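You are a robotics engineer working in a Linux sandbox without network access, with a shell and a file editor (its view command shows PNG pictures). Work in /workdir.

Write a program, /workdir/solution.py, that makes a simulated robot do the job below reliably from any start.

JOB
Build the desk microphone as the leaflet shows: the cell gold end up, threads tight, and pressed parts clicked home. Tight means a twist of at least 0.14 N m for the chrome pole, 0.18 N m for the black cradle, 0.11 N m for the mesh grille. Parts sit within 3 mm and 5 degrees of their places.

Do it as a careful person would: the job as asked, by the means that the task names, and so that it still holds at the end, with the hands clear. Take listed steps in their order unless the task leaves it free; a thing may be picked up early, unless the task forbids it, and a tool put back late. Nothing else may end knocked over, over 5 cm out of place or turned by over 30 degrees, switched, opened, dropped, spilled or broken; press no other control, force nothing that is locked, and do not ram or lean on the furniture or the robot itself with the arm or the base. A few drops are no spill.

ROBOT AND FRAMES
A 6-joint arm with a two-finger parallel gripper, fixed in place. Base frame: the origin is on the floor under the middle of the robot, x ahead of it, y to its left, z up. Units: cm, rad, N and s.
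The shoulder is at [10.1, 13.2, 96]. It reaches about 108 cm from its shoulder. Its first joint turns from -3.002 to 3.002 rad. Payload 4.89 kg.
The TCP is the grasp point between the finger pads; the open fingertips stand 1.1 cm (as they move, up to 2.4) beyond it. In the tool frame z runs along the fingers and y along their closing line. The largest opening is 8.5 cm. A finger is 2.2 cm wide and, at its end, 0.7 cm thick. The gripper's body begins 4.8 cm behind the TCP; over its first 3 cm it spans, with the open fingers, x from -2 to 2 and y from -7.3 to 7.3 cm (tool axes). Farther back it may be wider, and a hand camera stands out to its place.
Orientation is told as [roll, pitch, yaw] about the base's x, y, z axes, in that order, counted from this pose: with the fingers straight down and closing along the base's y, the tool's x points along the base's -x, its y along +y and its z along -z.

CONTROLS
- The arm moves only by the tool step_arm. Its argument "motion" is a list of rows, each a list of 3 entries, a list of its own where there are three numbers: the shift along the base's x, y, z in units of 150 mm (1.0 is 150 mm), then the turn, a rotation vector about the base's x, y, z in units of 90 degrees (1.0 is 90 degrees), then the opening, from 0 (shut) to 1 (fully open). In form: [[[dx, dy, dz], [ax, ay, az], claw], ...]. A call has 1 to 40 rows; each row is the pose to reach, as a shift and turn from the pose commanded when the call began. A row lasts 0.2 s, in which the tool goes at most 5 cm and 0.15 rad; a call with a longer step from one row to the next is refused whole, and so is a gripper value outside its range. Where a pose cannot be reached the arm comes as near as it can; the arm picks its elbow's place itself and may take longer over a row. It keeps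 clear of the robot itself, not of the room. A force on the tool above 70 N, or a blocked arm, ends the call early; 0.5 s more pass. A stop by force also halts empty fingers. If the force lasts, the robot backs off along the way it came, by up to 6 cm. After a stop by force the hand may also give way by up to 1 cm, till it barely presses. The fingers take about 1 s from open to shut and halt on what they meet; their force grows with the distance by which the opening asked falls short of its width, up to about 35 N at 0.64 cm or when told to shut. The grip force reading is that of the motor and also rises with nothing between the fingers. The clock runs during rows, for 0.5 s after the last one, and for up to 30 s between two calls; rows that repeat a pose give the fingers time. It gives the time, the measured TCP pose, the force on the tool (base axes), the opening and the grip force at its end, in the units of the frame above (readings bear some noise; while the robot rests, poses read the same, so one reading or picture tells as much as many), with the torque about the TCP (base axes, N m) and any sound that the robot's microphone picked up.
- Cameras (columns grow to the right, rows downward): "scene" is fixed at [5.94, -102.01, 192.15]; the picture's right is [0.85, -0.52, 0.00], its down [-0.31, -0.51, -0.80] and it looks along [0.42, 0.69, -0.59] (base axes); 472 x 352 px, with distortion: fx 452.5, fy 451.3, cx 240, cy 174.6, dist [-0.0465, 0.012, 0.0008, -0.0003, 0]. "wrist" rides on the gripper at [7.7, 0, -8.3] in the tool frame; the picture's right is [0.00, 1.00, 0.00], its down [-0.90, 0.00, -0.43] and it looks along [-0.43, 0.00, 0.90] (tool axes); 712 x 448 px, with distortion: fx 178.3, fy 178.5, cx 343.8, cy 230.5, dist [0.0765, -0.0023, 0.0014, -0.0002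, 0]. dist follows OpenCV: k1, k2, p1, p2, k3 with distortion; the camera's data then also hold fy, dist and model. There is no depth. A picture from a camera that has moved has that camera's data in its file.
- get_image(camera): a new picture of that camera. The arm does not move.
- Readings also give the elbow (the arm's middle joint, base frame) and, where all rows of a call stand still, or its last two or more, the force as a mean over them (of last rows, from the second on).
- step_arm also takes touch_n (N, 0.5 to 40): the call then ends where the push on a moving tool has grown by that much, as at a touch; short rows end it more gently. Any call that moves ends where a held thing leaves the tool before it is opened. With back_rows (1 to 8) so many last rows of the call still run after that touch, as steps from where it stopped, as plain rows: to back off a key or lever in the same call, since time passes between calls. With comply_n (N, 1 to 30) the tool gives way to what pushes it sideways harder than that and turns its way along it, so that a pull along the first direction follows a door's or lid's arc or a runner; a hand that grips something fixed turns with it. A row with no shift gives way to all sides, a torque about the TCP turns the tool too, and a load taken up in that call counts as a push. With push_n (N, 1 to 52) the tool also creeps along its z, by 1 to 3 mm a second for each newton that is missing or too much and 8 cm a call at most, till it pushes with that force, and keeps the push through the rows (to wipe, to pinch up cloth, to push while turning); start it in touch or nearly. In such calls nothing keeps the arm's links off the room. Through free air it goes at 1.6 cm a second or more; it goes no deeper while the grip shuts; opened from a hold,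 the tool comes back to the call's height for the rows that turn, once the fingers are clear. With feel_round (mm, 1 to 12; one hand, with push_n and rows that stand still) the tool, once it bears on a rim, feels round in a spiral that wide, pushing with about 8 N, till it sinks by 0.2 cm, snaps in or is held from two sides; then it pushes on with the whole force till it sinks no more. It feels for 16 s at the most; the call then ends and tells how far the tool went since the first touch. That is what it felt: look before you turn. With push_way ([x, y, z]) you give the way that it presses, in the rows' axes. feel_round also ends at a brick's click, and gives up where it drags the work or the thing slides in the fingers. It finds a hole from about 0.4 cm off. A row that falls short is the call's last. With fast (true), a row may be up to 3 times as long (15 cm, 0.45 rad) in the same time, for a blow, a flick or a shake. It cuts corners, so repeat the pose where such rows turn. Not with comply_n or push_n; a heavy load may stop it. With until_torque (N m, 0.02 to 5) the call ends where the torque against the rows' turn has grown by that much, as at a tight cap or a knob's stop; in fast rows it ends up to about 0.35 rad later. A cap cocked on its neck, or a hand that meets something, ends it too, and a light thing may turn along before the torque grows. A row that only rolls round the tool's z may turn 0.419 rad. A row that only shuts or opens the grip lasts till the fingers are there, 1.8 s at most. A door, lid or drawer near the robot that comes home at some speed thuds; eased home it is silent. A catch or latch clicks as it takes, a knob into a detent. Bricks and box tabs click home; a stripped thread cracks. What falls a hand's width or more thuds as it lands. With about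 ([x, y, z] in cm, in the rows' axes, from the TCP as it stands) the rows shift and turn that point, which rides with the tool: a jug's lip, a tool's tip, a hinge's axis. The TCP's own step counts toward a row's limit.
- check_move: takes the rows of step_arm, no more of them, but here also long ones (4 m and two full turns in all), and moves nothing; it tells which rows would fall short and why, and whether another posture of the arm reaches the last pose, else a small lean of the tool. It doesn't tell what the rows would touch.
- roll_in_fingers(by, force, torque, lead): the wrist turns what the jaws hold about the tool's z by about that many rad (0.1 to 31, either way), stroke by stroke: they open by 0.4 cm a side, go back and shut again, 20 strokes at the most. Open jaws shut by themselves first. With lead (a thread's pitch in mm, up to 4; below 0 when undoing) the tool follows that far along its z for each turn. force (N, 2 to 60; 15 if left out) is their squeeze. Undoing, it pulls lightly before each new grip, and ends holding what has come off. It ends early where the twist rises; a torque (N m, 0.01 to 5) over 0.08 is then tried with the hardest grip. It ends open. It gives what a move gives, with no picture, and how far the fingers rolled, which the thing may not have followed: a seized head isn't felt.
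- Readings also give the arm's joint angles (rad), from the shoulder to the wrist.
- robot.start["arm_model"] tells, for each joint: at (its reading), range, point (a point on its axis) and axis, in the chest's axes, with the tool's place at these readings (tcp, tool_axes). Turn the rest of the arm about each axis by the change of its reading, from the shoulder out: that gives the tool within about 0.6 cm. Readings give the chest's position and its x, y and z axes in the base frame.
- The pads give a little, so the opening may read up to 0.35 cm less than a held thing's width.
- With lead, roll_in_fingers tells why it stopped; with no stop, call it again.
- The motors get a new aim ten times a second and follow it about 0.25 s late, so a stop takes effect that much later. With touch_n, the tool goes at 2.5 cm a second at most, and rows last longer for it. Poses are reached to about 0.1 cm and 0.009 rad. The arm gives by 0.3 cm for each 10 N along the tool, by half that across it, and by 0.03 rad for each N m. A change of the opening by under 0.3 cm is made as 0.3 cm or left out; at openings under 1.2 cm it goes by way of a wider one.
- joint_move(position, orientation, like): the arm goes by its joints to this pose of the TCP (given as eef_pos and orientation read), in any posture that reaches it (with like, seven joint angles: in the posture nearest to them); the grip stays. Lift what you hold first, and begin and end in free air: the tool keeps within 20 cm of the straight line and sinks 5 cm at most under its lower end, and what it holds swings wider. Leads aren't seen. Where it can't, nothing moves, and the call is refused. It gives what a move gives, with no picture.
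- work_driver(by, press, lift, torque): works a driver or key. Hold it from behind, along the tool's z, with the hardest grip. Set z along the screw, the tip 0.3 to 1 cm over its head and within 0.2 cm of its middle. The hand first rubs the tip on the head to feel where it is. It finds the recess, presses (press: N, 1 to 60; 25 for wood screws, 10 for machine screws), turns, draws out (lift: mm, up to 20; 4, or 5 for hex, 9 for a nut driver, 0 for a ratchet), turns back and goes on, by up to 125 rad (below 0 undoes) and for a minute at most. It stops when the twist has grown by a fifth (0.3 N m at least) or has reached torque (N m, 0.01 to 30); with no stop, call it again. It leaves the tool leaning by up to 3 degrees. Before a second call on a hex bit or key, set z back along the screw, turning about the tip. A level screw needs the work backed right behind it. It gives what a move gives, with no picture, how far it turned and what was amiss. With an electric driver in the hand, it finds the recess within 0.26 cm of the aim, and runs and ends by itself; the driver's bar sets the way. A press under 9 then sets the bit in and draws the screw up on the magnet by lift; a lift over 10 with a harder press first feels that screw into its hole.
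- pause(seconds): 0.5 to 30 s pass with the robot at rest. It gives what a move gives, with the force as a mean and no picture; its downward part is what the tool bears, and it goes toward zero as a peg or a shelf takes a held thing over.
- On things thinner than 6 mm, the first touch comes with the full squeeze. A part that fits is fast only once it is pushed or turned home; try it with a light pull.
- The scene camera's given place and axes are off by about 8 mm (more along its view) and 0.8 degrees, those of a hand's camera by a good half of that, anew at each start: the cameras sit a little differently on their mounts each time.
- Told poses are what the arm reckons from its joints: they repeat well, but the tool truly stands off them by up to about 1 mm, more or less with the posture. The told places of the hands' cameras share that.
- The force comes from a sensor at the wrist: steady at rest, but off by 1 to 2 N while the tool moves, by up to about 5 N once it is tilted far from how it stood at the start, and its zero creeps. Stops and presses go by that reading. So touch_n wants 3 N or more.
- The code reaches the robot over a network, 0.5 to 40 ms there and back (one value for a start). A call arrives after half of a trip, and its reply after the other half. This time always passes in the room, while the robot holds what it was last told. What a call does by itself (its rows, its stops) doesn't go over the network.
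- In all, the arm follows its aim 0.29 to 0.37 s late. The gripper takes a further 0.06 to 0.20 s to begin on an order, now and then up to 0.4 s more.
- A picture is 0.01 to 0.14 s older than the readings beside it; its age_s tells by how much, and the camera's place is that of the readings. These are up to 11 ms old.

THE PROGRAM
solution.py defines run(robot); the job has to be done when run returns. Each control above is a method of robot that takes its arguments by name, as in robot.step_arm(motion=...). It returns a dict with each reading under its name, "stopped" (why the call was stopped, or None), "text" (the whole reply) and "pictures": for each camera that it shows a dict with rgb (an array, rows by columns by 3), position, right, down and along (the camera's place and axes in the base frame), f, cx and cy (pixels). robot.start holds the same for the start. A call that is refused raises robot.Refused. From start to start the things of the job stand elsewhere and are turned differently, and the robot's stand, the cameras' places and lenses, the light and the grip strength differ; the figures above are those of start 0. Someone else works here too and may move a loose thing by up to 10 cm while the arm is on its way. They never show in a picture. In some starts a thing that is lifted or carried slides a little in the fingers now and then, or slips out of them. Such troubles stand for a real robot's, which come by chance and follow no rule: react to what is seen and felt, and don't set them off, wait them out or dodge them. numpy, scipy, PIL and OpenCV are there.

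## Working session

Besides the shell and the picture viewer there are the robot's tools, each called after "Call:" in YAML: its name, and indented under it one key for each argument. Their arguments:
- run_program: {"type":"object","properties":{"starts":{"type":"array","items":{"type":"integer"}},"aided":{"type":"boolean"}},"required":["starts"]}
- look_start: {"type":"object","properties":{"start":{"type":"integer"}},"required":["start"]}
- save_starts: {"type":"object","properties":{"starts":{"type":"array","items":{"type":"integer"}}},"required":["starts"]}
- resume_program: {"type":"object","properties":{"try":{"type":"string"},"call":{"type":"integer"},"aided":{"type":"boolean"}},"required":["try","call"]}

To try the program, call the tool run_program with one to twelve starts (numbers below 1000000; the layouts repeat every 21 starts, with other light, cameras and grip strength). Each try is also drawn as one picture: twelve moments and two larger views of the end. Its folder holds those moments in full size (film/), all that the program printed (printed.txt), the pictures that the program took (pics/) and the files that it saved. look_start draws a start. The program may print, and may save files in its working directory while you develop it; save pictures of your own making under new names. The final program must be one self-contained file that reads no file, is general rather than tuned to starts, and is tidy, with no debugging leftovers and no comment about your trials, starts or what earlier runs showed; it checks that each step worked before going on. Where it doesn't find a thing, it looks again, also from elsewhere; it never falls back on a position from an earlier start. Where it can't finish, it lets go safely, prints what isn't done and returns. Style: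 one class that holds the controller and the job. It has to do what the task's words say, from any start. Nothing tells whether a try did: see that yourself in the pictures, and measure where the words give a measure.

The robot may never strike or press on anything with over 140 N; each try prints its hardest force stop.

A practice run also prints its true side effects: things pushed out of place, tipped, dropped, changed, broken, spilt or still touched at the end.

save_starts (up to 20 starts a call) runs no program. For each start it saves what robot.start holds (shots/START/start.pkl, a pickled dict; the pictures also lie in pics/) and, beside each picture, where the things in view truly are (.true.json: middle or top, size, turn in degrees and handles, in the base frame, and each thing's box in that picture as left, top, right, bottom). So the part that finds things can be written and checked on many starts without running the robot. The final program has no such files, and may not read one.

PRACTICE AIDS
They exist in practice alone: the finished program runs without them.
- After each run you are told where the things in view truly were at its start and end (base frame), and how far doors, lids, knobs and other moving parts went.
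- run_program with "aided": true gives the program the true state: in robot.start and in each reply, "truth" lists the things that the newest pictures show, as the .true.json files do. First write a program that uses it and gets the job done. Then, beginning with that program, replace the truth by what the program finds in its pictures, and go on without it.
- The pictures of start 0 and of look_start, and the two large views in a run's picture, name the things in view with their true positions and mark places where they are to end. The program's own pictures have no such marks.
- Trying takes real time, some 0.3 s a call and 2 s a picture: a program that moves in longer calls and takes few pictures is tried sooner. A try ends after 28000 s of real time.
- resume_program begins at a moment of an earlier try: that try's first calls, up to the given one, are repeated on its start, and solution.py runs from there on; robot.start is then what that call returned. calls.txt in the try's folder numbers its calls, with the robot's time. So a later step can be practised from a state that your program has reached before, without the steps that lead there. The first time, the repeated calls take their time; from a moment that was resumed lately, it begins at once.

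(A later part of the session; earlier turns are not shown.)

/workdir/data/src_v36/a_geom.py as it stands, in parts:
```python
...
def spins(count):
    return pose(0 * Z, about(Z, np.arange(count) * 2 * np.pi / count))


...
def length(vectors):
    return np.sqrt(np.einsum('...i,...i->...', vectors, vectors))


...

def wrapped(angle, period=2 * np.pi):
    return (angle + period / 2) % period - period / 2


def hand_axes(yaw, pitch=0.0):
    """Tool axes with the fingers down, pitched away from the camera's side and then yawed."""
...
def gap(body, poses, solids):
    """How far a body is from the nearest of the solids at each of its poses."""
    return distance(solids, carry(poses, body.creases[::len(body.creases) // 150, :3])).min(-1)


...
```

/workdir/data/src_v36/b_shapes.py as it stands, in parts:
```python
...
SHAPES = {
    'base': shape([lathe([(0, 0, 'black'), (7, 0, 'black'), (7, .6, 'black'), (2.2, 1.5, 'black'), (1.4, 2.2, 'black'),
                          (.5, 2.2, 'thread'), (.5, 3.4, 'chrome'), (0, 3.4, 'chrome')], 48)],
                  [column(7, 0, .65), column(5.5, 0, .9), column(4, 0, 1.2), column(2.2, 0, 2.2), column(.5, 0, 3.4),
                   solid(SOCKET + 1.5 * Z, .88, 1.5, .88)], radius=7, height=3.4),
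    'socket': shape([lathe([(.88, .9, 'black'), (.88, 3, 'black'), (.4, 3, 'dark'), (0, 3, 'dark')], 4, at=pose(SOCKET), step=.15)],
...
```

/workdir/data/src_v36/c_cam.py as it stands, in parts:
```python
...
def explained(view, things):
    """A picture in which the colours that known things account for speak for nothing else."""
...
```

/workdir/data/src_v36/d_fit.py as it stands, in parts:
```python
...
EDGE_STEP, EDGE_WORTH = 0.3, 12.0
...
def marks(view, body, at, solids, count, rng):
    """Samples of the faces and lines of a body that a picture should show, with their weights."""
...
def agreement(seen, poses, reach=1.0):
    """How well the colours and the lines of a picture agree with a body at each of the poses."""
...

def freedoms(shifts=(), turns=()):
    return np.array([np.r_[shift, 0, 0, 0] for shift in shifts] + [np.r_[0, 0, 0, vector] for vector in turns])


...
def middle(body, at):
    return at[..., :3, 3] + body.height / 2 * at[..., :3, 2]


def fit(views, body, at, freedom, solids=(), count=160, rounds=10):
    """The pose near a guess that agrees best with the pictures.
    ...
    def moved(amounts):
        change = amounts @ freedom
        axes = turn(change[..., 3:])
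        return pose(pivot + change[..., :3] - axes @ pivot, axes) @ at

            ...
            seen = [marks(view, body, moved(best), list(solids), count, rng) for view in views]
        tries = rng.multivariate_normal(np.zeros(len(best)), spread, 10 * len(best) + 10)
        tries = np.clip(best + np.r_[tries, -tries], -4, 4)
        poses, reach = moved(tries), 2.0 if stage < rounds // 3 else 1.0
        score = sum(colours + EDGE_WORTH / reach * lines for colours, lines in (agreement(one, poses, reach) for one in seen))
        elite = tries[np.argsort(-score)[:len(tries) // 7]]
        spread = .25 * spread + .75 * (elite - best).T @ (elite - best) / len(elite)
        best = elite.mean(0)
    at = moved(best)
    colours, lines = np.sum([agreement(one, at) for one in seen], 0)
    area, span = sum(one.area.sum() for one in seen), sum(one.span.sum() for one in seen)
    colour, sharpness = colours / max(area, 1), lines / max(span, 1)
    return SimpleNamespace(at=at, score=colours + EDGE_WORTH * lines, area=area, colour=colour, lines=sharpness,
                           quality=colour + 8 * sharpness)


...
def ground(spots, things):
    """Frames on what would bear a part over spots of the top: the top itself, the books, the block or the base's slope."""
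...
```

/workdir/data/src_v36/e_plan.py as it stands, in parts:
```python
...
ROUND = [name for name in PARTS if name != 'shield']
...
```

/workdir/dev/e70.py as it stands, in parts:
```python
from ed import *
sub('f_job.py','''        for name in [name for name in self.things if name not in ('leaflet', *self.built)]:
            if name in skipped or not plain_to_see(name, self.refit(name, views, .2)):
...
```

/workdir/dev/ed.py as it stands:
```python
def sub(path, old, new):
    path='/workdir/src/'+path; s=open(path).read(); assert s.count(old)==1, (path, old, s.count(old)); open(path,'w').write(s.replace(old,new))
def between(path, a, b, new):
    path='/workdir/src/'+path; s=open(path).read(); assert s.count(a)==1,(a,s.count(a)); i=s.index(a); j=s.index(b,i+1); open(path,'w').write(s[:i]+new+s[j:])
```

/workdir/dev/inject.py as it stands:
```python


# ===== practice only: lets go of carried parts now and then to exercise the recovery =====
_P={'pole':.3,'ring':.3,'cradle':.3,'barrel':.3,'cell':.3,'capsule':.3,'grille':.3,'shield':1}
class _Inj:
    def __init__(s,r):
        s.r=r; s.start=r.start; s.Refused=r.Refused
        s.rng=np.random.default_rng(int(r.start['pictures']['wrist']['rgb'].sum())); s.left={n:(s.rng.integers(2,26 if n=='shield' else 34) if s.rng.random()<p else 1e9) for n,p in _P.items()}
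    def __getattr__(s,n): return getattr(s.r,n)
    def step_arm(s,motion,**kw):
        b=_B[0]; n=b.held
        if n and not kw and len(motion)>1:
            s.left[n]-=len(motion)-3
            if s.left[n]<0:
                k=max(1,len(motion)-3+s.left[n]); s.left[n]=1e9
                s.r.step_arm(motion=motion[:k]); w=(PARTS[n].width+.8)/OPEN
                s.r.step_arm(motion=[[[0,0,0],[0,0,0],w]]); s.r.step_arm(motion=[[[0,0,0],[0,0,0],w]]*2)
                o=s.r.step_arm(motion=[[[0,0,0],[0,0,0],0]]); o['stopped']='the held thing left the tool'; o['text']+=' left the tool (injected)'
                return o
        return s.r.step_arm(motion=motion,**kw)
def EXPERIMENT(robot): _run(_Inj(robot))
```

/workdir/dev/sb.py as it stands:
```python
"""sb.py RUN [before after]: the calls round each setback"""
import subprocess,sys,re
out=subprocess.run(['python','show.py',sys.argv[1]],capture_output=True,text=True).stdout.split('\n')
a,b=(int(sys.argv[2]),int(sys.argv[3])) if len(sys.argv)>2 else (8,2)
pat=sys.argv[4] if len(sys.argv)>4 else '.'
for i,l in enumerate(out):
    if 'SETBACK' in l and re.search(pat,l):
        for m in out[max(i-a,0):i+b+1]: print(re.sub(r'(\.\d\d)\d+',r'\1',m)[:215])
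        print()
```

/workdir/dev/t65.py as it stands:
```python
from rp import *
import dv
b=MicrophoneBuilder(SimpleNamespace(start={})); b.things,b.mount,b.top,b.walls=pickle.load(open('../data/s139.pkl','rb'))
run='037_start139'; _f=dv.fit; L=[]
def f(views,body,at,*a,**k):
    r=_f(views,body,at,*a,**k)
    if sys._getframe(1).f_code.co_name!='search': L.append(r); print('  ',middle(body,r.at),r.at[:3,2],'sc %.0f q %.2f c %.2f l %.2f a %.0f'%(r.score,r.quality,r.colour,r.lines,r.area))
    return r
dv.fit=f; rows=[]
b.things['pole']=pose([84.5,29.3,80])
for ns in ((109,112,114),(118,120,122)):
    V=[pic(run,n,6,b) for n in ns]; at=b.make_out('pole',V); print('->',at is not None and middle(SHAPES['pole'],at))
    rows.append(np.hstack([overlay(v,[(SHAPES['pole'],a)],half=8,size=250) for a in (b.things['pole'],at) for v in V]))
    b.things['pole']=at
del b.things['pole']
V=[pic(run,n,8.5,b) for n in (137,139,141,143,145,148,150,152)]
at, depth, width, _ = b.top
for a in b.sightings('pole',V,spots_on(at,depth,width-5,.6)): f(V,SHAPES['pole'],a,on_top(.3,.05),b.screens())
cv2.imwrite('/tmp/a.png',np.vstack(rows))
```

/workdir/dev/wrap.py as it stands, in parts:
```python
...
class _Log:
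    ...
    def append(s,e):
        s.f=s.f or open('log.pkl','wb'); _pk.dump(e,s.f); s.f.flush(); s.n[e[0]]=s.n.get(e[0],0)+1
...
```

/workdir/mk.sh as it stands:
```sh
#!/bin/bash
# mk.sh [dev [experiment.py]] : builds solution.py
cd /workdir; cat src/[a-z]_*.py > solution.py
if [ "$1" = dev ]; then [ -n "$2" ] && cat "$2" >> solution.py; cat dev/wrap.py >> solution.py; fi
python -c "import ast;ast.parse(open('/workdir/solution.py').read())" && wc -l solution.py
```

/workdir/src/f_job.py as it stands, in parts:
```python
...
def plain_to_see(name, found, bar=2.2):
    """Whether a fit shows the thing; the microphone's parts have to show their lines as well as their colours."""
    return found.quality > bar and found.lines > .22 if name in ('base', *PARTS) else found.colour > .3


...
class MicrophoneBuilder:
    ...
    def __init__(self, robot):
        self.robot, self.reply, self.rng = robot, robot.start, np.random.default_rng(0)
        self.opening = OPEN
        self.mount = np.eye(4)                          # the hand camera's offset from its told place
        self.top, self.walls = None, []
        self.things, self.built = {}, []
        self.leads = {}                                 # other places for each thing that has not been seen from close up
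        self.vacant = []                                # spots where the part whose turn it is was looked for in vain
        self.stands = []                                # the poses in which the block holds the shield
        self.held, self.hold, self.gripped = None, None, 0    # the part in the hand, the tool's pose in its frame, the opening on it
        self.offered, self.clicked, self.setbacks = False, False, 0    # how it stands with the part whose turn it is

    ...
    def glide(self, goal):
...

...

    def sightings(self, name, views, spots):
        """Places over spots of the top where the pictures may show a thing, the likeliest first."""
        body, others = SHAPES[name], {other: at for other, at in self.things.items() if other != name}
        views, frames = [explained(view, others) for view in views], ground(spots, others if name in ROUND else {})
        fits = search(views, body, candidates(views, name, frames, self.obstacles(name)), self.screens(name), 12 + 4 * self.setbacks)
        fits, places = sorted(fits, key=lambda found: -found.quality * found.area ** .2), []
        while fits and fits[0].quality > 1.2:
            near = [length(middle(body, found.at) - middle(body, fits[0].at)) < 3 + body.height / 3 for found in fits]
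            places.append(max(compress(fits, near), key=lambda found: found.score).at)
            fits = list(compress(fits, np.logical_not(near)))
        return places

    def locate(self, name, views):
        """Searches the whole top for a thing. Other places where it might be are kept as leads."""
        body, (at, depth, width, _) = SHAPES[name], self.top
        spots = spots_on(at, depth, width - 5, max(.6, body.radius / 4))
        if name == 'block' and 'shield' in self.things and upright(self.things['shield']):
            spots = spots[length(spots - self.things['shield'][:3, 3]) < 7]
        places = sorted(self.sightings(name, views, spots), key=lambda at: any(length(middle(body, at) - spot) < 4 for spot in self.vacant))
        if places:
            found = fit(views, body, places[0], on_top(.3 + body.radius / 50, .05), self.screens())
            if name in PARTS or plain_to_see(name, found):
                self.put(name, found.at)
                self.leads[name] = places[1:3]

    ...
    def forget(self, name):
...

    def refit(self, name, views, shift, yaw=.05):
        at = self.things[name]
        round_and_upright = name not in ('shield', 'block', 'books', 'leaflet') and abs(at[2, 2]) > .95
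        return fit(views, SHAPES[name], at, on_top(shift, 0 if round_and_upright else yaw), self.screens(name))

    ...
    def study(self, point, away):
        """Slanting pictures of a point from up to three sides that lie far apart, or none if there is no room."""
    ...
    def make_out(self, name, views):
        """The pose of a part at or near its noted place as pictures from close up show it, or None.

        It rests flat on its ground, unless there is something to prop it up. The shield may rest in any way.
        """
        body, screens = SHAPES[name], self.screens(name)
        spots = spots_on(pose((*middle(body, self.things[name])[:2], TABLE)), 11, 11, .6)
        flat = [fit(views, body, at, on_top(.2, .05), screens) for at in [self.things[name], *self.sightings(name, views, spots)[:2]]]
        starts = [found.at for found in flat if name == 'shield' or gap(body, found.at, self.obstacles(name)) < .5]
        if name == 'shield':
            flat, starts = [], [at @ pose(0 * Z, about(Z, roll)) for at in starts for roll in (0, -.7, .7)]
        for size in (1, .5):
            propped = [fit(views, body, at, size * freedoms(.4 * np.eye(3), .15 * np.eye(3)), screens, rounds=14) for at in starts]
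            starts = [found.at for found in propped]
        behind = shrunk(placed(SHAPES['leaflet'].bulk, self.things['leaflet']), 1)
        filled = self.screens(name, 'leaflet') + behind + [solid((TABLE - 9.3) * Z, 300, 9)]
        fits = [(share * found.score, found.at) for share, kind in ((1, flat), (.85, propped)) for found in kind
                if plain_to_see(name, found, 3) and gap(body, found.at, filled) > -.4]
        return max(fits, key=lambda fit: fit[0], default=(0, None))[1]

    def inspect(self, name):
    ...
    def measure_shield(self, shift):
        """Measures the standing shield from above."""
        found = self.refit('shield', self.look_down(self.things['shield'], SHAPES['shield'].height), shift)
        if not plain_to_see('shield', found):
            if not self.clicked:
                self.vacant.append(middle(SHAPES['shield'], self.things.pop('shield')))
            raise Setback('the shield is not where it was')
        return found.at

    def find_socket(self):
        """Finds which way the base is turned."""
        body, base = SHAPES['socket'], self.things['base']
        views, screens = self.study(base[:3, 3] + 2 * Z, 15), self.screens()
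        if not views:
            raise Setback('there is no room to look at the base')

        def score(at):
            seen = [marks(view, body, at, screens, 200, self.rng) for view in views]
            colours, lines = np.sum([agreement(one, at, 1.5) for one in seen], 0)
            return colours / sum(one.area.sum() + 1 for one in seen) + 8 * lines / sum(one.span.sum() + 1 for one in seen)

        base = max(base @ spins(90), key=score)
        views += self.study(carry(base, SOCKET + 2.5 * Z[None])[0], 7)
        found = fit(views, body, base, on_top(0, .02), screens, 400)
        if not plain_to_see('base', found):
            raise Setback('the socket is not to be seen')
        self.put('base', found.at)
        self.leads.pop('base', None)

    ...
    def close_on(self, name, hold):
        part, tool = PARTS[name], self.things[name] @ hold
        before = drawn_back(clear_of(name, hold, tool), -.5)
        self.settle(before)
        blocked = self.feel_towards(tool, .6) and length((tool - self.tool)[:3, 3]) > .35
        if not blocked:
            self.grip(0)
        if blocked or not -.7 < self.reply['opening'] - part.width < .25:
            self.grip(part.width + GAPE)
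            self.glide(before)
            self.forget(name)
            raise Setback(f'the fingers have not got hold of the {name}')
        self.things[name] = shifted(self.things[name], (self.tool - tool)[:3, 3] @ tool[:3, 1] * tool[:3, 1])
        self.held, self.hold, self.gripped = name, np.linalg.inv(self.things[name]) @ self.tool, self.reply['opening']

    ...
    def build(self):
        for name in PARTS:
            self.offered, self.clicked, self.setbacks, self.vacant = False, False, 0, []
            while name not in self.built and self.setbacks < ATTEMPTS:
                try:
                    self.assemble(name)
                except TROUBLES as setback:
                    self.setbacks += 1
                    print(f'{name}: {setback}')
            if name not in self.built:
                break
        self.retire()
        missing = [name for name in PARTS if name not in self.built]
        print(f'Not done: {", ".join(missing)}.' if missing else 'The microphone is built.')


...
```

```bash
cd /workdir/dev; cat > e71.py <<'E'
from ed import *
sub('a_geom.py','''def wrapped(angle, period=2 * np.pi):
    return (angle + period / 2) % period - period / 2


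''','')
sub('d_fit.py','''    at = moved(best)
    colours, lines = np.sum([agreement(one, at) for one in seen], 0)
    area, span = sum(one.area.sum() for one in seen), sum(one.span.sum() for one in seen)
    colour, sharpness = colours / max(area, 1), lines / max(span, 1)
    return SimpleNamespace(at=at, score=colours + EDGE_WORTH * lines, area=area, colour=colour, lines=sharpness,
                           quality=colour + 8 * sharpness)
''','''    return verdict(seen, moved(best))
''')
sub('d_fit.py','''def freedoms(''','''def verdict(seen, at, reach=1.0):
    """How well pictures bear out a pose: the score is a sum over all that they show, the other measures are means."""
    colours, lines = np.sum([agreement(one, at, reach) for one in seen], 0)
    area, span = sum(one.area.sum() for one in seen), sum(one.span.sum() for one in seen)
    colour, sharpness = colours / max(area, 1), lines / max(span, 1)
    return SimpleNamespace(at=at, score=colours + EDGE_WORTH * lines, area=area, colour=colour, lines=sharpness,
                           quality=colour + 8 * sharpness)


def freedoms(''')
sub('f_job.py','''    def sightings(self, name, views, spots):
        """Places over spots of the top where the pictures may show a thing, the likeliest first."""
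        body, others = SHAPES[name], {other: at for other, at in self.things.items() if other != name}
        views, frames = [explained(view, others) for view in views], ground(spots, others if name in ROUND else {})
''','''    def others(self, name):
        return {other: at for other, at in self.things.items() if other != name}

    def sightings(self, name, views, spots):
        """Places over spots of the top where the pictures may show a thing, the likeliest first."""
        body, others = SHAPES[name], self.others(name)
        views, frames = [explained(view, others) for view in views], ground(spots, others if name in ROUND else {})
''')
sub('f_job.py','''key=lambda at: any(length(middle(body, at) - spot) < 4 for spot in self.vacant))''','''key=lambda at: sum(length(middle(body, at) - spot) < 4 for spot in self.vacant))''')
sub('f_job.py','''        fits = [(share * found.score, found.at) for share, kind in ((1, flat), (.85, propped)) for found in kind
                if plain_to_see(name, found, 3) and gap(body, found.at, filled) > -.4]
        return max(fits, key=lambda fit: fit[0], default=(0, None))[1]
''','''        views, best, best_worth = [explained(view, self.others(name)) for view in views], None, 0
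        for share, found in [*product([1], flat), *product([.85], propped)]:
            if plain_to_see(name, found, 3) and gap(body, found.at, filled) > -.4:
                found = verdict([marks(view, body, found.at, screens, 300, self.rng) for view in views], found.at)
                if share * found.score * found.lines ** 2 > best_worth:
                    best, best_worth = found.at, share * found.score * found.lines ** 2
        return best
''')
between('f_job.py','''
        def score(at):''','''        views += self.study(carry''','''        base = max(base @ spins(90), key=lambda at: verdict([marks(view, body, at, screens, 200, self.rng) for view in views], at, 1.5).quality)
''')
sub('f_job.py','''            self.glide(before)
            self.forget(name)
''','''            self.glide(before)
            self.vacant.append(middle(SHAPES[name], self.things.pop(name)))
''')
E
python e71.py; cd ..; ./mk.sh dev; grep -n "wrapped" -r src dev/*.py | head; grep -n "def find_socket" -A 18 src/f_job.py; grep -n "def inspect" -A 20 src/f_job.py
```

```text
1666 solution.py
dev/e71.py:2:sub('a_geom.py','''def wrapped(angle, period=2 * np.pi):
dev/t20.py:12:        k=x.argmax(); out.append('%d (%.2f vs %.2f)'%(wrapped(k*5,360),x[k],np.roll(x,-k)[4:-3].max()))
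dev/t41.py:12:        if s: print('    shield err',10*(middle(SHAPES['shield'],at)-s['centre']),'yaw err %.1f'%(wrapped(heading(at[:3,0])-s['yaw']*DEGREE,np.pi)/DEGREE),'tilt',s['tilt'],end=' ')
dev/t41.py:13:        if B: print('base err',10*(b[:2,3]-B['centre'][:2]),'yaw err %.1f'%(wrapped(heading(b[:3,0])-B['yaw']*DEGREE)/DEGREE),end=' ')
370:    def find_socket(self):
371-        """Finds which way the base is turned."""
372-        body, base = SHAPES['socket'], self.things['base']
373-        views, screens = self.study(base[:3, 3] + 2 * Z, 15), self.screens()
374-        if not views:
375-            raise Setback('there is no room to look at the base')
376-        base = max(base @ spins(90), key=lambda at: verdict([marks(view, body, at, screens, 200, self.rng) for view in views], at, 1.5).quality)
377-        views += self.study(carry(base, SOCKET + 2.5 * Z[None])[0], 7)
378-        found = fit(views, body, base, on_top(0, .02), screens, 400)
379-        if not plain_to_see('base', found):
380-            raise Setback('the socket is not to be seen')
381-        self.put('base', found.at)
382-        self.leads.pop('base', None)
383-
384-    # ------------------------------------------------------------ taking and setting down
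385-
386-    def approach(self, name, hold):
387-        """Brings the open hand before a part."""
388-        self.travel(clear_of(name, hold, self.things[name] @ hold), PARTS[name].width + GAPE)
344:    def inspect(self, name):
345-        """Looks at a part from close up. Where it has been moved it is followed, and where it is not there, so are the other leads."""
346-        body, leads = SHAPES[name], [self.things[name], *self.leads.pop(name, [])]
347-        for _ in range(5):
348-            self.things[name] = leads.pop(0)
349-            spot = middle(body, self.things[name])
350-            views = self.study(spot, 7)
351-            at = self.make_out(name, views) if views else None
352-            if at is not None and length(middle(body, at) - spot) < 3:
353-                return self.put(name, at)
354-            self.vacant.append(spot)
355-            leads[:0] = [at] * (at is not None)
356-            if not leads:
357-                break
358-        self.forget(name)
359-        raise Setback(f'the {name} is not where it was')
360-
361-    def measure_shield(self, shift):
362-        """Measures the standing shield from above."""
363-        found = self.refit('shield', self.look_down(self.things['shield'], SHAPES['shield'].height), shift)
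364-        if not plain_to_see('shield', found):
```

```bash
cd /workdir/dev; cat > e72.py <<'E'
from ed import *
sub('f_job.py','''        self.vacant = []                                # spots where the part whose turn it is was looked for in vain
''','''        self.doubts = []                                # parts, spots where they were sought in vain, and how much that counts
''')
between('f_job.py','''        places = sorted(self.sightings(name, views, spots)''','''        if places:''','''        places = self.sightings(name, views, spots)
        ranks = [rank + sum(weight for part, spot, weight in self.doubts if part == name and length(middle(body, at) - spot) < 4)
                 for rank, at in enumerate(places)]
        places = [places[k] for k in np.argsort(ranks)]
''')
sub('f_job.py','''    def refit(self''','''    def doubt(self, name, weight):
        """Forgets where a part is, and sets that place back by so many ranks in the searches to come."""
        self.doubts.append((name, middle(SHAPES[name], self.things.pop(name)), weight))

    def refit(self''')
sub('f_job.py','''            self.vacant.append(spot)
            leads[:0] = [at] * (at is not None)
            if not leads:
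                break
        self.forget(name)
''','''            self.doubt(name, 9 if at is None else 1.5)
            leads[:0] = [at] * (at is not None)
            if not leads:
                break
''')
sub('f_job.py','''                self.vacant.append(middle(SHAPES['shield'], self.things.pop('shield')))
''','''                self.doubt('shield', 9)
''')
sub('f_job.py','''            self.vacant.append(middle(SHAPES[name], self.things.pop(name)))
''','''            self.doubt(name, 1.5)
''')
sub('f_job.py','''self.offered, self.clicked, self.setbacks, self.vacant = False, False, 0, []''','''self.offered, self.clicked, self.setbacks = False, False, 0''')
E
python e72.py; cd ..; ./mk.sh dev; grep -n vacant solution.py; cd dev; export OMP_NUM_THREADS=1; python t65.py | grep -- '->'; (timeout 500 python bench.py 0 > /tmp/b0.txt 2>&1 &); timeout 500 python bench.py 1 > /tmp/b1.txt 2>&1; sleep 20; cat /tmp/b0.txt /tmp/b1.txt
```

```text
1672 solution.py
-> [84.37 29.35 83.95]
-> [84.4  29.33 83.95]
030_start60_297_barrel tilt 90 2mm/0 348mm/90 6s
030_start62_153_ring tilt 90 2mm/0 5s
030_start74_606_shield tilt 81 2mm/2 144mm/2 558mm/81 6s
031_start62_192_ring tilt 0 1mm/0 273mm/90 | close 1mm/0 8s
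031_start74_527_grille tilt 0 1mm/0 770mm/0 845mm/90 | close 1mm/0 8s
032_start75_666_shield tilt 82 6mm/3 146mm/8 | close 3mm/1 12s
032_start76_370_cradle tilt 90 1mm/0 240mm/79 | close 1mm/0 10s
032_start78_242_ring tilt 163 5mm/17 | close 2mm/5 8s
032_start79_654_shield tilt 87 11mm/3 120mm/3 115mm/3 | close 2mm/1 11s
032_start80_331_cradle tilt 0 1mm/0 171mm/82 | close 1mm/0 9s
032_start80_65_pole tilt 90 1mm/0 233mm/0 266mm/0 | close 1mm/0 8s
032_start81_373_barrel tilt 90 1mm/0 355mm/90 | close 1mm/0 8s
032_start82_82_pole tilt 90 2mm/0 478mm/90 182mm/0 | close 1mm/0 9s
032_start83_718_shield tilt 89 99mm/1 143mm/1 21mm/10 | close 1mm/0 11s
032_start89_422_barrel tilt 90 1mm/0 522mm/90 444mm/90 | close 0mm/0 9s
032_start91_431_barrel tilt 90 1mm/0 590mm/90 651mm/90 | close 1mm/0 8s
032_start91_698_grille tilt 90 1mm/0 847mm/0 | close 1mm/0 8s
032_start95_497_cell tilt 0 0mm/0 487mm/90 475mm/90 | close 1mm/0 8s
033_start107_451_cell tilt 90 1mm/0 532mm/0 | close 1mm/0 8s
034_start108_406_barrel tilt 90 1mm/0 280mm/90 788mm/90 | close 1mm/0 9s
034_start110_285_cradle tilt 90 1mm/0 | close 1mm/0 9s
034_start114_518_capsule tilt 90 2mm/0 126mm/90 811mm/90 | close 2mm/0 8s
034_start115_262_cradle tilt 54 1mm/0 117mm/115 | close 3mm/0 9s
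034_start115_816_shield tilt 81 4mm/2 139mm/2 143mm/2 | close 3mm/0 12s
034_start116_750_shield tilt 93 37mm/3 138mm/3 95mm/3 | close 3mm/0 12s
034_start117_61_pole tilt 90 1mm/0 338mm/0 377mm/0 | close 1mm/0 8s
030_start61_33_pole tilt 0 116mm/90 645mm/90 666mm/90 6s
030_start63_34_pole tilt 0 209mm/90 584mm/90 602mm/90 6s
031_start60_360_barrel tilt 90 2mm/0 334mm/90 994mm/0 | close 3mm/0 9s
031_start62_556_grille tilt 90 1mm/0 853mm/90 966mm/0 | close 1mm/0 8s
031_start74_690_shield tilt 85 11mm/6 107mm/6 717mm/85 | close 2mm/1 12s
032_start76_104_pole tilt 90 2mm/0 526mm/0 272mm/0 | close 0mm/0 8s
032_start77_649_shield tilt 91 140mm/1 11mm/1 124mm/1 5s
032_start79_61_pole tilt 90 1mm/0 333mm/90 461mm/90 | close 1mm/0 8s
032_start80_243_ring tilt 0 1mm/0 | close 1mm/0 7s
032_start80_607_capsule tilt 90 1mm/0 826mm/0 775mm/90 | close 1mm/0 7s
032_start80_863_shield tilt 91 2mm/1 111mm/1 139mm/1 | close 1mm/1 11s
032_start81_519_cell tilt 0 1mm/0 513mm/90 | close 0mm/0 8s
032_start83_63_pole tilt 90 0mm/0 286mm/0 312mm/0 | close 1mm/0 8s
032_start89_272_cradle tilt 0 1mm/0 | close 1mm/0 8s
032_start91_270_cradle tilt 54 1mm/0 168mm/115 | close 1mm/0 9s
032_start91_661_grille tilt 90 1mm/0 678mm/0 | close 1mm/0 8s
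032_start95_380_barrel tilt 90 1mm/0 789mm/90 | close 0mm/0 8s
032_start95_589_capsule tilt 180 1mm/0 714mm/0 763mm/0 5s
034_start108_193_ring tilt 0 1mm/0 357mm/90 303mm/0 | close 1mm/0 7s
034_start108_644_grille tilt 0 1mm/0 766mm/180 854mm/90 | close 2mm/0 8s
034_start110_453_barrel tilt 90 2mm/0 627mm/90 360mm/90 | close 1mm/0 9s
034_start114_555_capsule tilt 0 2mm/0 906mm/180 | close 1mm/0 8s
034_start115_615_grille tilt 90 2mm/0 912mm/90 878mm/0 | close 1mm/0 8s
034_start116_584_grille tilt 90 2mm/0 754mm/0 901mm/0 | close 1mm/0 8s
034_start117_558_grille tilt 90 1mm/0 870mm/0 731mm/0 | close 1mm/0 8s
034_start118_199_ring tilt 0 1mm/0 231mm/90 | close 2mm/0 7s
035_start121_725_shield tilt 97 15mm/7 146mm/7 112mm/7 5s
```

Call:
run_program:
  starts: [139,149,150,151,152,153,154,155,156,157]
  aided: true

```text
start 139: the program ran to its end; ended at 1835 s after 676 calls; force stops 0; side effects: none; picture: runs/038_start139/film.png
truly, at the start (base frame, cm): round stand base middle [80.4, 16.4, 81.7], turned -91.0 degrees; red damping ring middle [88.3, -7.1, 80.4], turned 33.0 degrees; green cell middle [83.4, -2.9, 82.5], turned 77.0 degrees; chrome pole middle [82.5, 6.6, 81.1], turned 3.0 degrees; black cradle middle [72.6, 38.5, 82.1], turned -101.0 degrees; microphone barrel middle [82.7, 44.5, 81.9], turned -123.0 degrees; gold topped capsule middle [74.1, 48.2, 81.5], turned 19.0 degrees; mesh grille middle [80.0, 35.0, 82.6], turned -94.0 degrees; pop shield middle [73.9, -9.2, 92.1], turned -17.0 degrees
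truly, at the end (base frame, cm): round stand base middle [80.4, 16.5, 81.7], turned -91.0 degrees; red damping ring middle [80.4, 16.6, 88.7], turned -10.0 degrees; chrome pole middle [80.4, 16.5, 86.2], turned 0.0 degrees; black cradle middle [80.4, 16.5, 91.2], turned 29.0 degrees; microphone barrel middle [80.4, 16.5, 95.2], turned -145.0 degrees; mesh grille middle [80.4, 16.5, 100.6], turned 54.0 degrees; pop shield middle [80.3, 11.0, 93.1], turned -91.0 degrees; oak parts block middle [75.4, -4.2, 81.1], turned -107.0 degrees
truly, parts that move: top sideboard drawer slides from 0 (shut) to 308 (open) mm: 0 at the start, 0 to 0 on the way, 0 at the end; left sideboard door turns from 0 (shut) to 108 (open) degrees: 0 at the start, 0 to 0 on the way, 0 at the end
The microphone is built.
pics 107 cpu 168 MB 365

start 149: the program ran to its end; ended at 1894 s after 704 calls; force stops 0; side effects: none; picture: runs/038_start149/film.png
truly, at the start (base frame, cm): round stand base middle [79.8, 6.3, 81.7], turned -87.0 degrees; red damping ring middle [91.4, -16.1, 80.4], turned 16.0 degrees; green cell middle [70.0, -18.6, 82.5], turned -65.0 degrees; chrome pole middle [91.0, -27.1, 81.1], turned -110.0 degrees; black cradle middle [84.1, 28.9, 82.1], turned 128.0 degrees; microphone barrel middle [74.7, 32.4, 81.9], turned 179.0 degrees; gold topped capsule middle [73.2, 24.1, 81.5], turned -44.0 degrees; mesh grille middle [84.0, 18.8, 82.1], turned -109.0 degrees; pop shield middle [76.6, -22.6, 92.1], turned 0.0 degrees
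truly, at the end (base frame, cm): round stand base middle [80.0, 6.3, 81.7], turned -87.0 degrees; red damping ring middle [80.0, 6.3, 88.7], turned 13.0 degrees; chrome pole middle [80.0, 6.3, 86.2], turned -33.0 degrees; black cradle middle [80.0, 6.3, 91.2], turned -139.0 degrees; microphone barrel middle [80.0, 6.3, 95.2], turned 126.0 degrees; mesh grille middle [80.0, 6.3, 100.6], turned 21.0 degrees; pop shield middle [80.2, 0.8, 93.1], turned 93.0 degrees; oak parts block middle [76.5, -17.4, 81.1], turned -90.0 degrees
truly, parts that move: top sideboard drawer slides from 0 (shut) to 308 (open) mm: 0 at the start, 0 to 0 on the way, 0 at the end; left sideboard door turns from 0 (shut) to 108 (open) degrees: 0 at the start, 0 to 0 on the way, 0 at the end
ring: the ring has slipped
The microphone is built.
pics 118 cpu 196 MB 443

start 150: the program ran to its end; ended at 1819 s after 666 calls; force stops 0; side effects: none; picture: runs/038_start150/film.png
truly, at the start (base frame, cm): round stand base middle [78.6, 15.8, 81.7], turned -97.0 degrees; red damping ring middle [88.4, -8.4, 80.4], turned 175.0 degrees; green cell middle [71.6, 2.9, 82.5], turned -18.0 degrees; chrome pole middle [82.6, 2.0, 81.1], turned 119.0 degrees; black cradle middle [74.5, 29.1, 82.1], turned 121.0 degrees; microphone barrel middle [79.4, 39.2, 81.9], turned 174.0 degrees; gold topped capsule middle [71.5, 37.0, 81.5], turned -89.0 degrees; mesh grille middle [82.0, 29.1, 82.1], turned 114.0 degrees; pop shield middle [78.5, -17.4, 92.1], turned 1.0 degrees
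truly, at the end (base frame, cm): round stand base middle [78.8, 15.8, 81.7], turned -97.0 degrees; red damping ring middle [78.9, 15.8, 88.7], turned 174.0 degrees; chrome pole middle [78.8, 15.8, 86.2], turned 27.0 degrees; black cradle middle [78.8, 15.8, 91.2], turned -133.0 degrees; microphone barrel middle [78.8, 15.8, 95.2], turned 167.0 degrees; mesh grille middle [78.8, 15.8, 100.6], turned 20.0 degrees; pop shield middle [78.2, 10.4, 93.1], turned 83.0 degrees
truly, parts that move: top sideboard drawer slides from 0 (shut) to 308 (open) mm: 0 at the start, 0 to 0 on the way, 0 at the end; left sideboard door turns from 0 (shut) to 108 (open) degrees: 0 at the start, 0 to 0 on the way, 0 at the end
The microphone is built.
pics 104 cpu 158 MB 366

start 151: the program ran to its end; ended at 1780 s after 664 calls; force stops 0; side effects: none; picture: runs/038_start151/film.png
truly, at the start (base frame, cm): round stand base middle [84.7, 16.7, 81.7], turned -87.0 degrees; red damping ring middle [76.6, 2.9, 80.4], turned -116.0 degrees; green cell middle [82.9, 0.2, 82.5], turned 140.0 degrees; chrome pole middle [90.9, 3.3, 81.1], turned 102.0 degrees; black cradle middle [88.6, 33.4, 82.1], turned -5.0 degrees; microphone barrel middle [79.8, 28.8, 84.3], turned -71.0 degrees; gold topped capsule middle [82.6, 35.1, 81.5], turned 90.0 degrees; mesh grille middle [80.3, 43.2, 82.1], turned 114.0 degrees; pop shield middle [78.8, -16.2, 92.1], turned -1.0 degrees; oak parts block middle [78.9, -11.0, 81.1], turned -91.0 degrees
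truly, at the end (base frame, cm): round stand base middle [81.1, 12.2, 81.7], turned -86.0 degrees; red damping ring middle [81.2, 12.2, 88.7], turned -119.0 degrees; chrome pole middle [81.1, 12.2, 86.2], turned -169.0 degrees; black cradle middle [81.1, 12.2, 91.2], turned -168.0 degrees; microphone barrel middle [81.1, 12.2, 95.2], turned -70.0 degrees; mesh grille middle [81.1, 12.2, 100.6], turned 57.0 degrees; pop shield middle [81.5, 6.7, 93.1], turned 92.0 degrees; oak parts block middle [78.9, -11.0, 81.1], turned -91.0 degrees
truly, parts that move: top sideboard drawer slides from 0 (shut) to 308 (open) mm: 0 at the start, 0 to 0 on the way, 0 at the end; left sideboard door turns from 0 (shut) to 108 (open) degrees: 0 at the start, 0 to 0 on the way, 0 at the end
pole: the base is not where it was
pole: the pole has slipped
The microphone is built.
pics 116 cpu 186 MB 365

start 152: the program ran to its end; ended at 1898 s after 708 calls; force stops 0; side effects: none; picture: runs/038_start152/film.png
truly, at the start (base frame, cm): round stand base middle [83.0, 17.3, 81.7], turned 11.0 degrees; red damping ring middle [88.3, 4.0, 80.4], turned -19.0 degrees; green cell middle [77.2, 5.1, 82.5], turned 178.0 degrees; chrome pole middle [74.6, -4.9, 81.1], turned 100.0 degrees; black cradle middle [78.9, 33.1, 82.1], turned -79.0 degrees; microphone barrel middle [86.2, 41.6, 81.9], turned 12.0 degrees; gold topped capsule middle [76.3, 40.7, 81.5], turned 143.0 degrees; mesh grille middle [88.2, 32.0, 82.1], turned 47.0 degrees; pop shield middle [81.6, -9.0, 92.1], turned 1.0 degrees
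truly, at the end (base frame, cm): round stand base middle [80.9, 22.5, 81.7], turned 11.0 degrees; red damping ring middle [81.0, 22.5, 88.7], turned -12.0 degrees; chrome pole middle [80.9, 22.5, 86.2], turned -96.0 degrees; black cradle middle [80.9, 22.5, 91.2], turned 99.0 degrees; microphone barrel middle [80.9, 22.5, 95.2], turned -112.0 degrees; mesh grille middle [80.9, 22.5, 100.6], turned 8.0 degrees; pop shield middle [86.3, 23.5, 93.1], turned 13.0 degrees
truly, parts that move: top sideboard drawer slides from 0 (shut) to 308 (open) mm: 0 at the start, 0 to 0 on the way, 0 at the end; left sideboard door turns from 0 (shut) to 108 (open) degrees: 0 at the start, 0 to 0 on the way, 0 at the end
pole: the base is not where it was
The microphone is built.
pics 114 cpu 180 MB 366

start 153: the program ran to its end; ended at 1911 s after 708 calls; force stops 0; side effects: none; picture: runs/038_start153/film.png
truly, at the start (base frame, cm): round stand base middle [79.7, 20.7, 81.7], turned -95.0 degrees; red damping ring middle [88.0, -4.0, 80.4], turned -90.0 degrees; green cell middle [84.4, -12.4, 82.5], turned -136.0 degrees; chrome pole middle [73.1, 9.4, 81.1], turned 11.0 degrees; black cradle middle [85.6, 44.1, 82.1], turned 2.0 degrees; microphone barrel middle [77.5, 50.7, 81.9], turned 93.0 degrees; gold topped capsule middle [78.8, 42.6, 81.5], turned -80.0 degrees; mesh grille middle [82.3, 34.6, 82.1], turned 173.0 degrees; pop shield middle [78.7, -9.7, 92.1], turned 3.0 degrees
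truly, at the end (base frame, cm): round stand base middle [79.8, 20.7, 81.7], turned -95.0 degrees; red damping ring middle [79.8, 20.7, 88.7], turned -84.0 degrees; chrome pole middle [79.8, 20.7, 86.2], turned 28.0 degrees; black cradle middle [79.8, 20.7, 91.2], turned 101.0 degrees; microphone barrel middle [79.8, 20.7, 95.2], turned -178.0 degrees; mesh grille middle [79.8, 20.7, 100.6], turned 26.0 degrees; pop shield middle [79.3, 15.2, 93.1], turned 85.0 degrees; oak parts block middle [78.4, -4.5, 81.1], turned -87.0 degrees
truly, parts that move: top sideboard drawer slides from 0 (shut) to 308 (open) mm: 0 at the start, 0 to 0 on the way, 0 at the end; left sideboard door turns from 0 (shut) to 108 (open) degrees: 0 at the start, 0 to 0 on the way, 0 at the end
capsule: the capsule is not where it was
The microphone is built.
pics 122 cpu 201 MB 403

start 154: the program ran to its end; ended at 1824 s after 683 calls; force stops 0; side effects: none; picture: runs/038_start154/film.png
truly, at the start (base frame, cm): round stand base middle [88.0, 11.9, 81.7], turned -82.0 degrees; red damping ring middle [94.9, -24.3, 80.4], turned -153.0 degrees; green cell middle [91.3, -14.2, 82.5], turned 22.0 degrees; chrome pole middle [99.0, -11.3, 81.1], turned 28.0 degrees; black cradle middle [82.6, 25.1, 82.1], turned -175.0 degrees; microphone barrel middle [93.0, 37.1, 81.9], turned -167.0 degrees; gold topped capsule middle [83.8, 38.2, 81.5], turned 96.0 degrees; mesh grille middle [91.2, 28.7, 82.6], turned -86.0 degrees; pop shield middle [84.8, -15.6, 92.1], turned -7.0 degrees
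truly, at the end (base frame, cm): round stand base middle [88.1, 11.9, 81.7], turned -82.0 degrees; red damping ring middle [88.1, 11.9, 88.7], turned -146.0 degrees; chrome pole middle [88.1, 11.9, 86.2], turned -13.0 degrees; black cradle middle [88.1, 11.9, 91.2], turned -54.0 degrees; microphone barrel middle [88.1, 11.9, 95.2], turned -125.0 degrees; mesh grille middle [88.1, 11.9, 100.6], turned 59.0 degrees; pop shield middle [88.8, 6.4, 93.1], turned 99.0 degrees
truly, parts that move: top sideboard drawer slides from 0 (shut) to 308 (open) mm: 0 at the start, 0 to 0 on the way, 0 at the end; left sideboard door turns from 0 (shut) to 108 (open) degrees: 0 at the start, 0 to 0 on the way, 0 at the end
The microphone is built.
pics 115 cpu 178 MB 365

start 155: the program ran to its end; ended at 1697 s after 629 calls; force stops 0; side effects: none; picture: runs/038_start155/film.png
truly, at the start (base frame, cm): round stand base middle [79.6, 3.2, 81.7], turned -96.0 degrees; red damping ring middle [71.9, -12.5, 80.4], turned 172.0 degrees; green cell middle [87.2, -7.5, 82.5], turned 66.0 degrees; chrome pole middle [79.7, -10.5, 81.1], turned -162.0 degrees; black cradle middle [74.7, 23.3, 82.1], turned -37.0 degrees; microphone barrel middle [85.2, 29.2, 81.9], turned 106.0 degrees; gold topped capsule middle [85.4, 15.0, 81.5], turned -151.0 degrees; mesh grille middle [75.0, 35.5, 82.1], turned 148.0 degrees; pop shield middle [78.9, -28.1, 92.1], turned -5.0 degrees
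truly, at the end (base frame, cm): round stand base middle [79.7, 3.0, 81.7], turned -96.0 degrees; red damping ring middle [79.8, 3.0, 88.7], turned 171.0 degrees; chrome pole middle [79.7, 3.0, 86.2], turned 172.0 degrees; black cradle middle [79.7, 3.0, 91.2], turned 81.0 degrees; microphone barrel middle [79.7, 3.0, 95.2], turned 156.0 degrees; mesh grille middle [79.7, 3.0, 100.6], turned 1.0 degrees; pop shield middle [79.1, -2.5, 93.1], turned 84.0 degrees
truly, parts that move: top sideboard drawer slides from 0 (shut) to 308 (open) mm: 0 at the start, 0 to 0 on the way, 0 at the end; left sideboard door turns from 0 (shut) to 108 (open) degrees: 0 at the start, 0 to 0 on the way, 0 at the end
The microphone is built.
pics 96 cpu 143 MB 365

start 156: the program ran to its end; ended at 2027 s after 754 calls; force stops 0; side effects: none; picture: runs/038_start156/film.png
truly, at the start (base frame, cm): round stand base middle [84.4, 10.0, 81.7], turned -99.0 degrees; red damping ring middle [92.1, -11.8, 80.4], turned 162.0 degrees; green cell middle [79.5, -18.9, 82.5], turned -125.0 degrees; chrome pole middle [78.9, -10.0, 81.1], turned -86.0 degrees; black cradle middle [81.9, 48.6, 82.1], turned -177.0 degrees; microphone barrel middle [86.0, 40.9, 81.9], turned -167.0 degrees; gold topped capsule middle [85.9, 22.6, 81.5], turned 178.0 degrees; mesh grille middle [87.0, 32.4, 82.1], turned -147.0 degrees; pop shield middle [84.8, -13.1, 92.1], turned -4.0 degrees
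truly, at the end (base frame, cm): round stand base middle [84.3, 9.7, 81.7], turned -101.0 degrees; red damping ring middle [84.3, 9.7, 88.7], turned -168.0 degrees; chrome pole middle [84.3, 9.7, 86.2], turned -71.0 degrees; black cradle middle [84.3, 9.7, 91.2], turned -57.0 degrees; microphone barrel middle [84.3, 9.7, 95.2], turned 150.0 degrees; mesh grille middle [84.3, 9.7, 100.6], turned -106.0 degrees; pop shield middle [83.3, 4.3, 93.1], turned 81.0 degrees
truly, parts that move: top sideboard drawer slides from 0 (shut) to 308 (open) mm: 0 at the start, 0 to 0 on the way, 0 at the end; left sideboard door turns from 0 (shut) to 108 (open) degrees: 0 at the start, 0 to 0 on the way, 0 at the end
barrel: the barrel does not go in
The microphone is built.
pics 130 cpu 193 MB 405

start 157: the program ran to its end; ended at 1909 s after 711 calls; force stops 0; side effects: none; picture: runs/038_start157/film.png
truly, at the start (base frame, cm): round stand base middle [81.7, 15.3, 81.7], turned 67.0 degrees; red damping ring middle [94.5, -7.4, 80.4], turned -178.0 degrees; green cell middle [102.1, -19.1, 82.5], turned -146.0 degrees; chrome pole middle [75.4, -8.3, 81.1], turned -136.0 degrees; black cradle middle [76.2, -0.9, 82.1], turned 70.0 degrees; microphone barrel middle [80.1, 40.9, 81.9], turned -103.0 degrees; gold topped capsule middle [86.4, 38.7, 81.5], turned 11.0 degrees; mesh grille middle [88.0, 29.3, 82.1], turned 65.0 degrees; pop shield middle [83.0, -17.3, 92.1], turned -2.0 degrees; oak parts block middle [83.2, -12.1, 81.1], turned -92.0 degrees
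truly, at the end (base frame, cm): round stand base middle [81.6, 15.1, 81.7], turned 67.0 degrees; red damping ring middle [81.5, 15.1, 88.7], turned 178.0 degrees; chrome pole middle [81.6, 15.1, 86.2], turned -49.0 degrees; black cradle middle [81.6, 15.1, 91.2], turned -128.0 degrees; microphone barrel middle [81.6, 15.1, 95.2], turned -180.0 degrees; mesh grille middle [81.6, 15.1, 100.6], turned -3.0 degrees; pop shield middle [83.7, 20.2, 93.1], turned 67.0 degrees
truly, parts that move: top sideboard drawer slides from 0 (shut) to 308 (open) mm: 0 at the start, 0 to 0 on the way, 0 at the end; left sideboard door turns from 0 (shut) to 108 (open) degrees: 0 at the start, 0 to 0 on the way, 0 at the end
The microphone is built.
pics 115 cpu 167 MB 366
```

```bash
cd /workdir/dev; python sb.py 038_start156 24 8; python sb.py 038_start153 5 0
```

```text
412 (barrel)/offer/fetch/take/confirm/refit FIT barrel moved [ 0.9 -0.4  0. ] 0.0deg err [0.9 0.3 0. ] tilt 0 col 1.26 lin 0.44 area 2143
412 (barrel)/offer/fetch/take/confirm/refit FIT barrel moved [ 0.9 -0.4  0. ] 0.0deg err [0.9 0.3 0. ] tilt 0 col 1.26 lin 0.44 area 2143
413 el)/offer/fetch/take/close_on/settle/glide 4  t1114 [81.67 44.82 91.93] q6 1.69 F [-0.2, 0.5, 0.5] Tz -0.01 w 5.54 
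414 el)/offer/fetch/take/close_on/settle/glide 4  t1115 [81.58 44.77 91.81] q6 1.69 F [0.3, 0.3, 0.0] Tz 0.01 w 5.54 
415 el)/offer/fetch/take/close_on/settle/glide 4  t1116 [81.56 44.76 91.9 ] q6 1.69 F [-0.3, 0.6, -0.5] Tz 0.02 w 5.54 
416 el)/offer/fetch/take/close_on/feel_towards 21 touch_n=4 t1121 [81.65 44.74 85.54] q6 1.69 F [-0.1, 0.7, 0.3] Tz -0.02 w 5.54 
417 (barrel)/offer/fetch/take/close_on/grip 1  t1123 [81.65 44.74 85.55] q6 1.69 F [-0.4, 0.2, 1.1] Tz -0.02 w 3.78 
418 (barrel)/offer/fetch/take/let_go/grip 1  t1124 [81.65 44.74 85.55] q6 1.69 F [-0.5, 0.9, 0.8] Tz -0.01 w 5.54 
419 (barrel)/offer/fetch/take/let_go/glide 8  t1126 [81.61 44.76 92.35] q6 1.69 F [-0.2, 0.4, -0.5] Tz 0.0 w 5.54 
420 (barrel)/offer/fetch/take/approach/travel 16  t1130 [81.63 44.76 92.39] q6 0.12 F [0.0, 0.2, -0.1] Tz -0.01 w 5.54 
421 el)/offer/fetch/take/close_on/settle/glide 4  t1132 [81.65 44.76 91.91] q6 0.12 F [-0.3, 0.3, 0.2] Tz 0.02 w 5.54 
422 el)/offer/fetch/take/close_on/feel_towards 20 touch_n=4 t1136 [81.59 44.76 85.45] q6 0.12 F [-0.3, 0.4, 0.4] Tz 0.0 w 5.54 
423 (barrel)/offer/fetch/take/close_on/grip 1  t1138 [81.62 44.77 85.45] q6 0.12 F [0.0, 0.8, 0.5] Tz -0.02 w 3.78 
424 (barrel)/offer/fetch/take/glide 6  t1139 [81.61 44.79 88.6 ] q6 0.12 F [-0.5, 0.6, 2.3] Tz -0.01 w 3.71 
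425 (barrel)/offer/travel 20  t1144 [ 84.22   9.72 103.04] q6 -0.28 F [-0.1, 0.6, -2.0] Tz 0.01 w 3.71 
426 (barrel)/offer/confirm/refit FIT base moved [0.4 0.7 0. ] 0.0deg err [-0.3  0.6  0. ] tilt 0 col 2.89 lin 0.52 area 3201
426 (barrel)/offer/confirm/refit FIT base moved [0.5 0.8 0. ] 0.0deg err [-0.2  0.7  0. ] tilt 0 col 2.89 lin 0.52 area 3201
427 (barrel)/offer/feel_towards 14 touch_n=4 t1146 [ 84.25   9.7  102.11] q6 -0.28 F [0.3, 0.4, 0.2] Tz -0.01 w 3.71 row 4: touch
428 (barrel)/offer/engage/press 39 touch_n=27 t1151 [ 84.3    9.66 102.09] q6 -0.28 F [-1.1, 0.2, 2.1] Tz -0.01 w 3.71 row 25: touch
429 (barrel)/offer/engage/press/ease 9 push_n=1.5 t1154 [ 84.27   9.67 102.09] q6 -0.28 F [-0.2, 0.6, -0.4] Tz -0.01 w 3.71 
430 (barrel)/offer/feel_round 4 push_n=8 feel_round=4 t1171 [ 84.45  10.01 102.22] q6 -0.29 F [-0.1, -2.1, 6.4] Tz -0.02 w 3.67 the tool went since the first touch: [0.21, 0.36, 0.17]
431 (barrel)/offer/feel_round/ease 9 push_n=1.5 t1173 [ 84.42  10.12 102.28] q6 -0.29 F [-0.1, -1.2, 1.1] Tz -0.01 w 3.67 
432 (barrel)/offer/engage/press 39 touch_n=27 t1179 [ 84.53  10.05 102.17] q6 -0.28 F [0.0, -1.9, 2.0] Tz -0.03 w 3.67 row 26: touch
433 (barrel)/offer/engage/press/ease 9 push_n=1.5 t1182 [ 84.47  10.19 102.25] q6 -0.28 F [-0.4, 0.1, -0.1] Tz 0.0 w 3.67 
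433 (barrel)/offer SETBACK ('the barrel does not go in',)
434 (barrel)/back_off/feel_towards 7 touch_n=5 t1184 [ 84.49  10.17 103.23] q6 -0.28 F [-0.3, 0.1, -2.2] Tz -0.02 w 3.67 
435 (barrel)/back_off/set_down/travel 19  t1188 [81.54 44.72 91.94] q6 0.12 F [-0.2, 0.1, -1.6] Tz 0.0 w 3.67 
436 (barrel)/back_off/set_down/feel_towards 30 touch_n=4 t1191 [81.64 44.78 89.17] q6 0.11 F [-0.4, 0.6, 0.2] Tz 0.0 w 3.67 row 9: touch
437 (barrel)/back_off/set_down/let_go/grip 1  t1192 [81.64 44.78 89.17] q6 0.11 F [-0.5, 0.5, 0.5] Tz -0.01 w 5.54 
438 (barrel)/back_off/set_down/let_go/glide 8  t1194 [81.58 44.74 96.07] q6 0.11 F [-0.2, 0.3, -0.3] Tz 0.01 w 5.54 
439 (barrel)/survey/tour/travel 21  t1199 [ 68.09  24.2  107.65] q6 0.17 F [-1.9, 0.8, 0.4] Tz -0.01 w 8.5 
441 (barrel)/survey/tour/travel 21  t1204 [ 79.01  46.32 112.04] q6 0.61 F [-0.8, 0.2, 0.2] Tz 0.03 w 8.5 
443 (barrel)/survey/tour/travel 12  t1207 [ 76.59  40.83 109.88] q6 1.58 F [-0.4, 0.6, -0.3] Tz -0.02 w 8.5 

489 (capsule)/offer/fetch/inspect/make_out FIT capsule moved [-0.2  0.3  0. ] 0.3deg err [-77.2  18.5   0. ] tilt 0 col 0.25 lin 0.39 area 3498
489 (capsule)/offer/fetch/inspect/make_out FIT capsule moved [ 0.3 -5.3  0. ] 4.3deg err [-189.1 -104.8   -1.1] tilt 0 col -1.08 lin 0.30 area 1055
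490 (capsule)/offer/fetch/take/approach/travel 8  t1325 [78.96 42.59 86.86] q6 1.68 F [1.1, -0.2, -0.7] Tz -0.01 w 4.52 
491 (capsule)/offer/fetch/take/confirm/refit FIT capsule moved [0.8 1.5 0. ] 0.0deg err [-76.3  19.9   0. ] tilt 0 col -3.00 lin 0.10 area 1326
491 (capsule)/offer/fetch/take/confirm/refit FIT capsule moved [-16.  -13.3   0. ] 0.0deg err [-93.1   5.1   0. ] tilt 0 col -3.00 lin 0.11 area 1136
491 (capsule)/offer/fetch/take/confirm SETBACK ('the capsule is not where it was',)
```

```bash
cd /workdir; cp -r src data/src_v38; ./mk.sh dev dev/inject.py
```

```text
1693 solution.py
```

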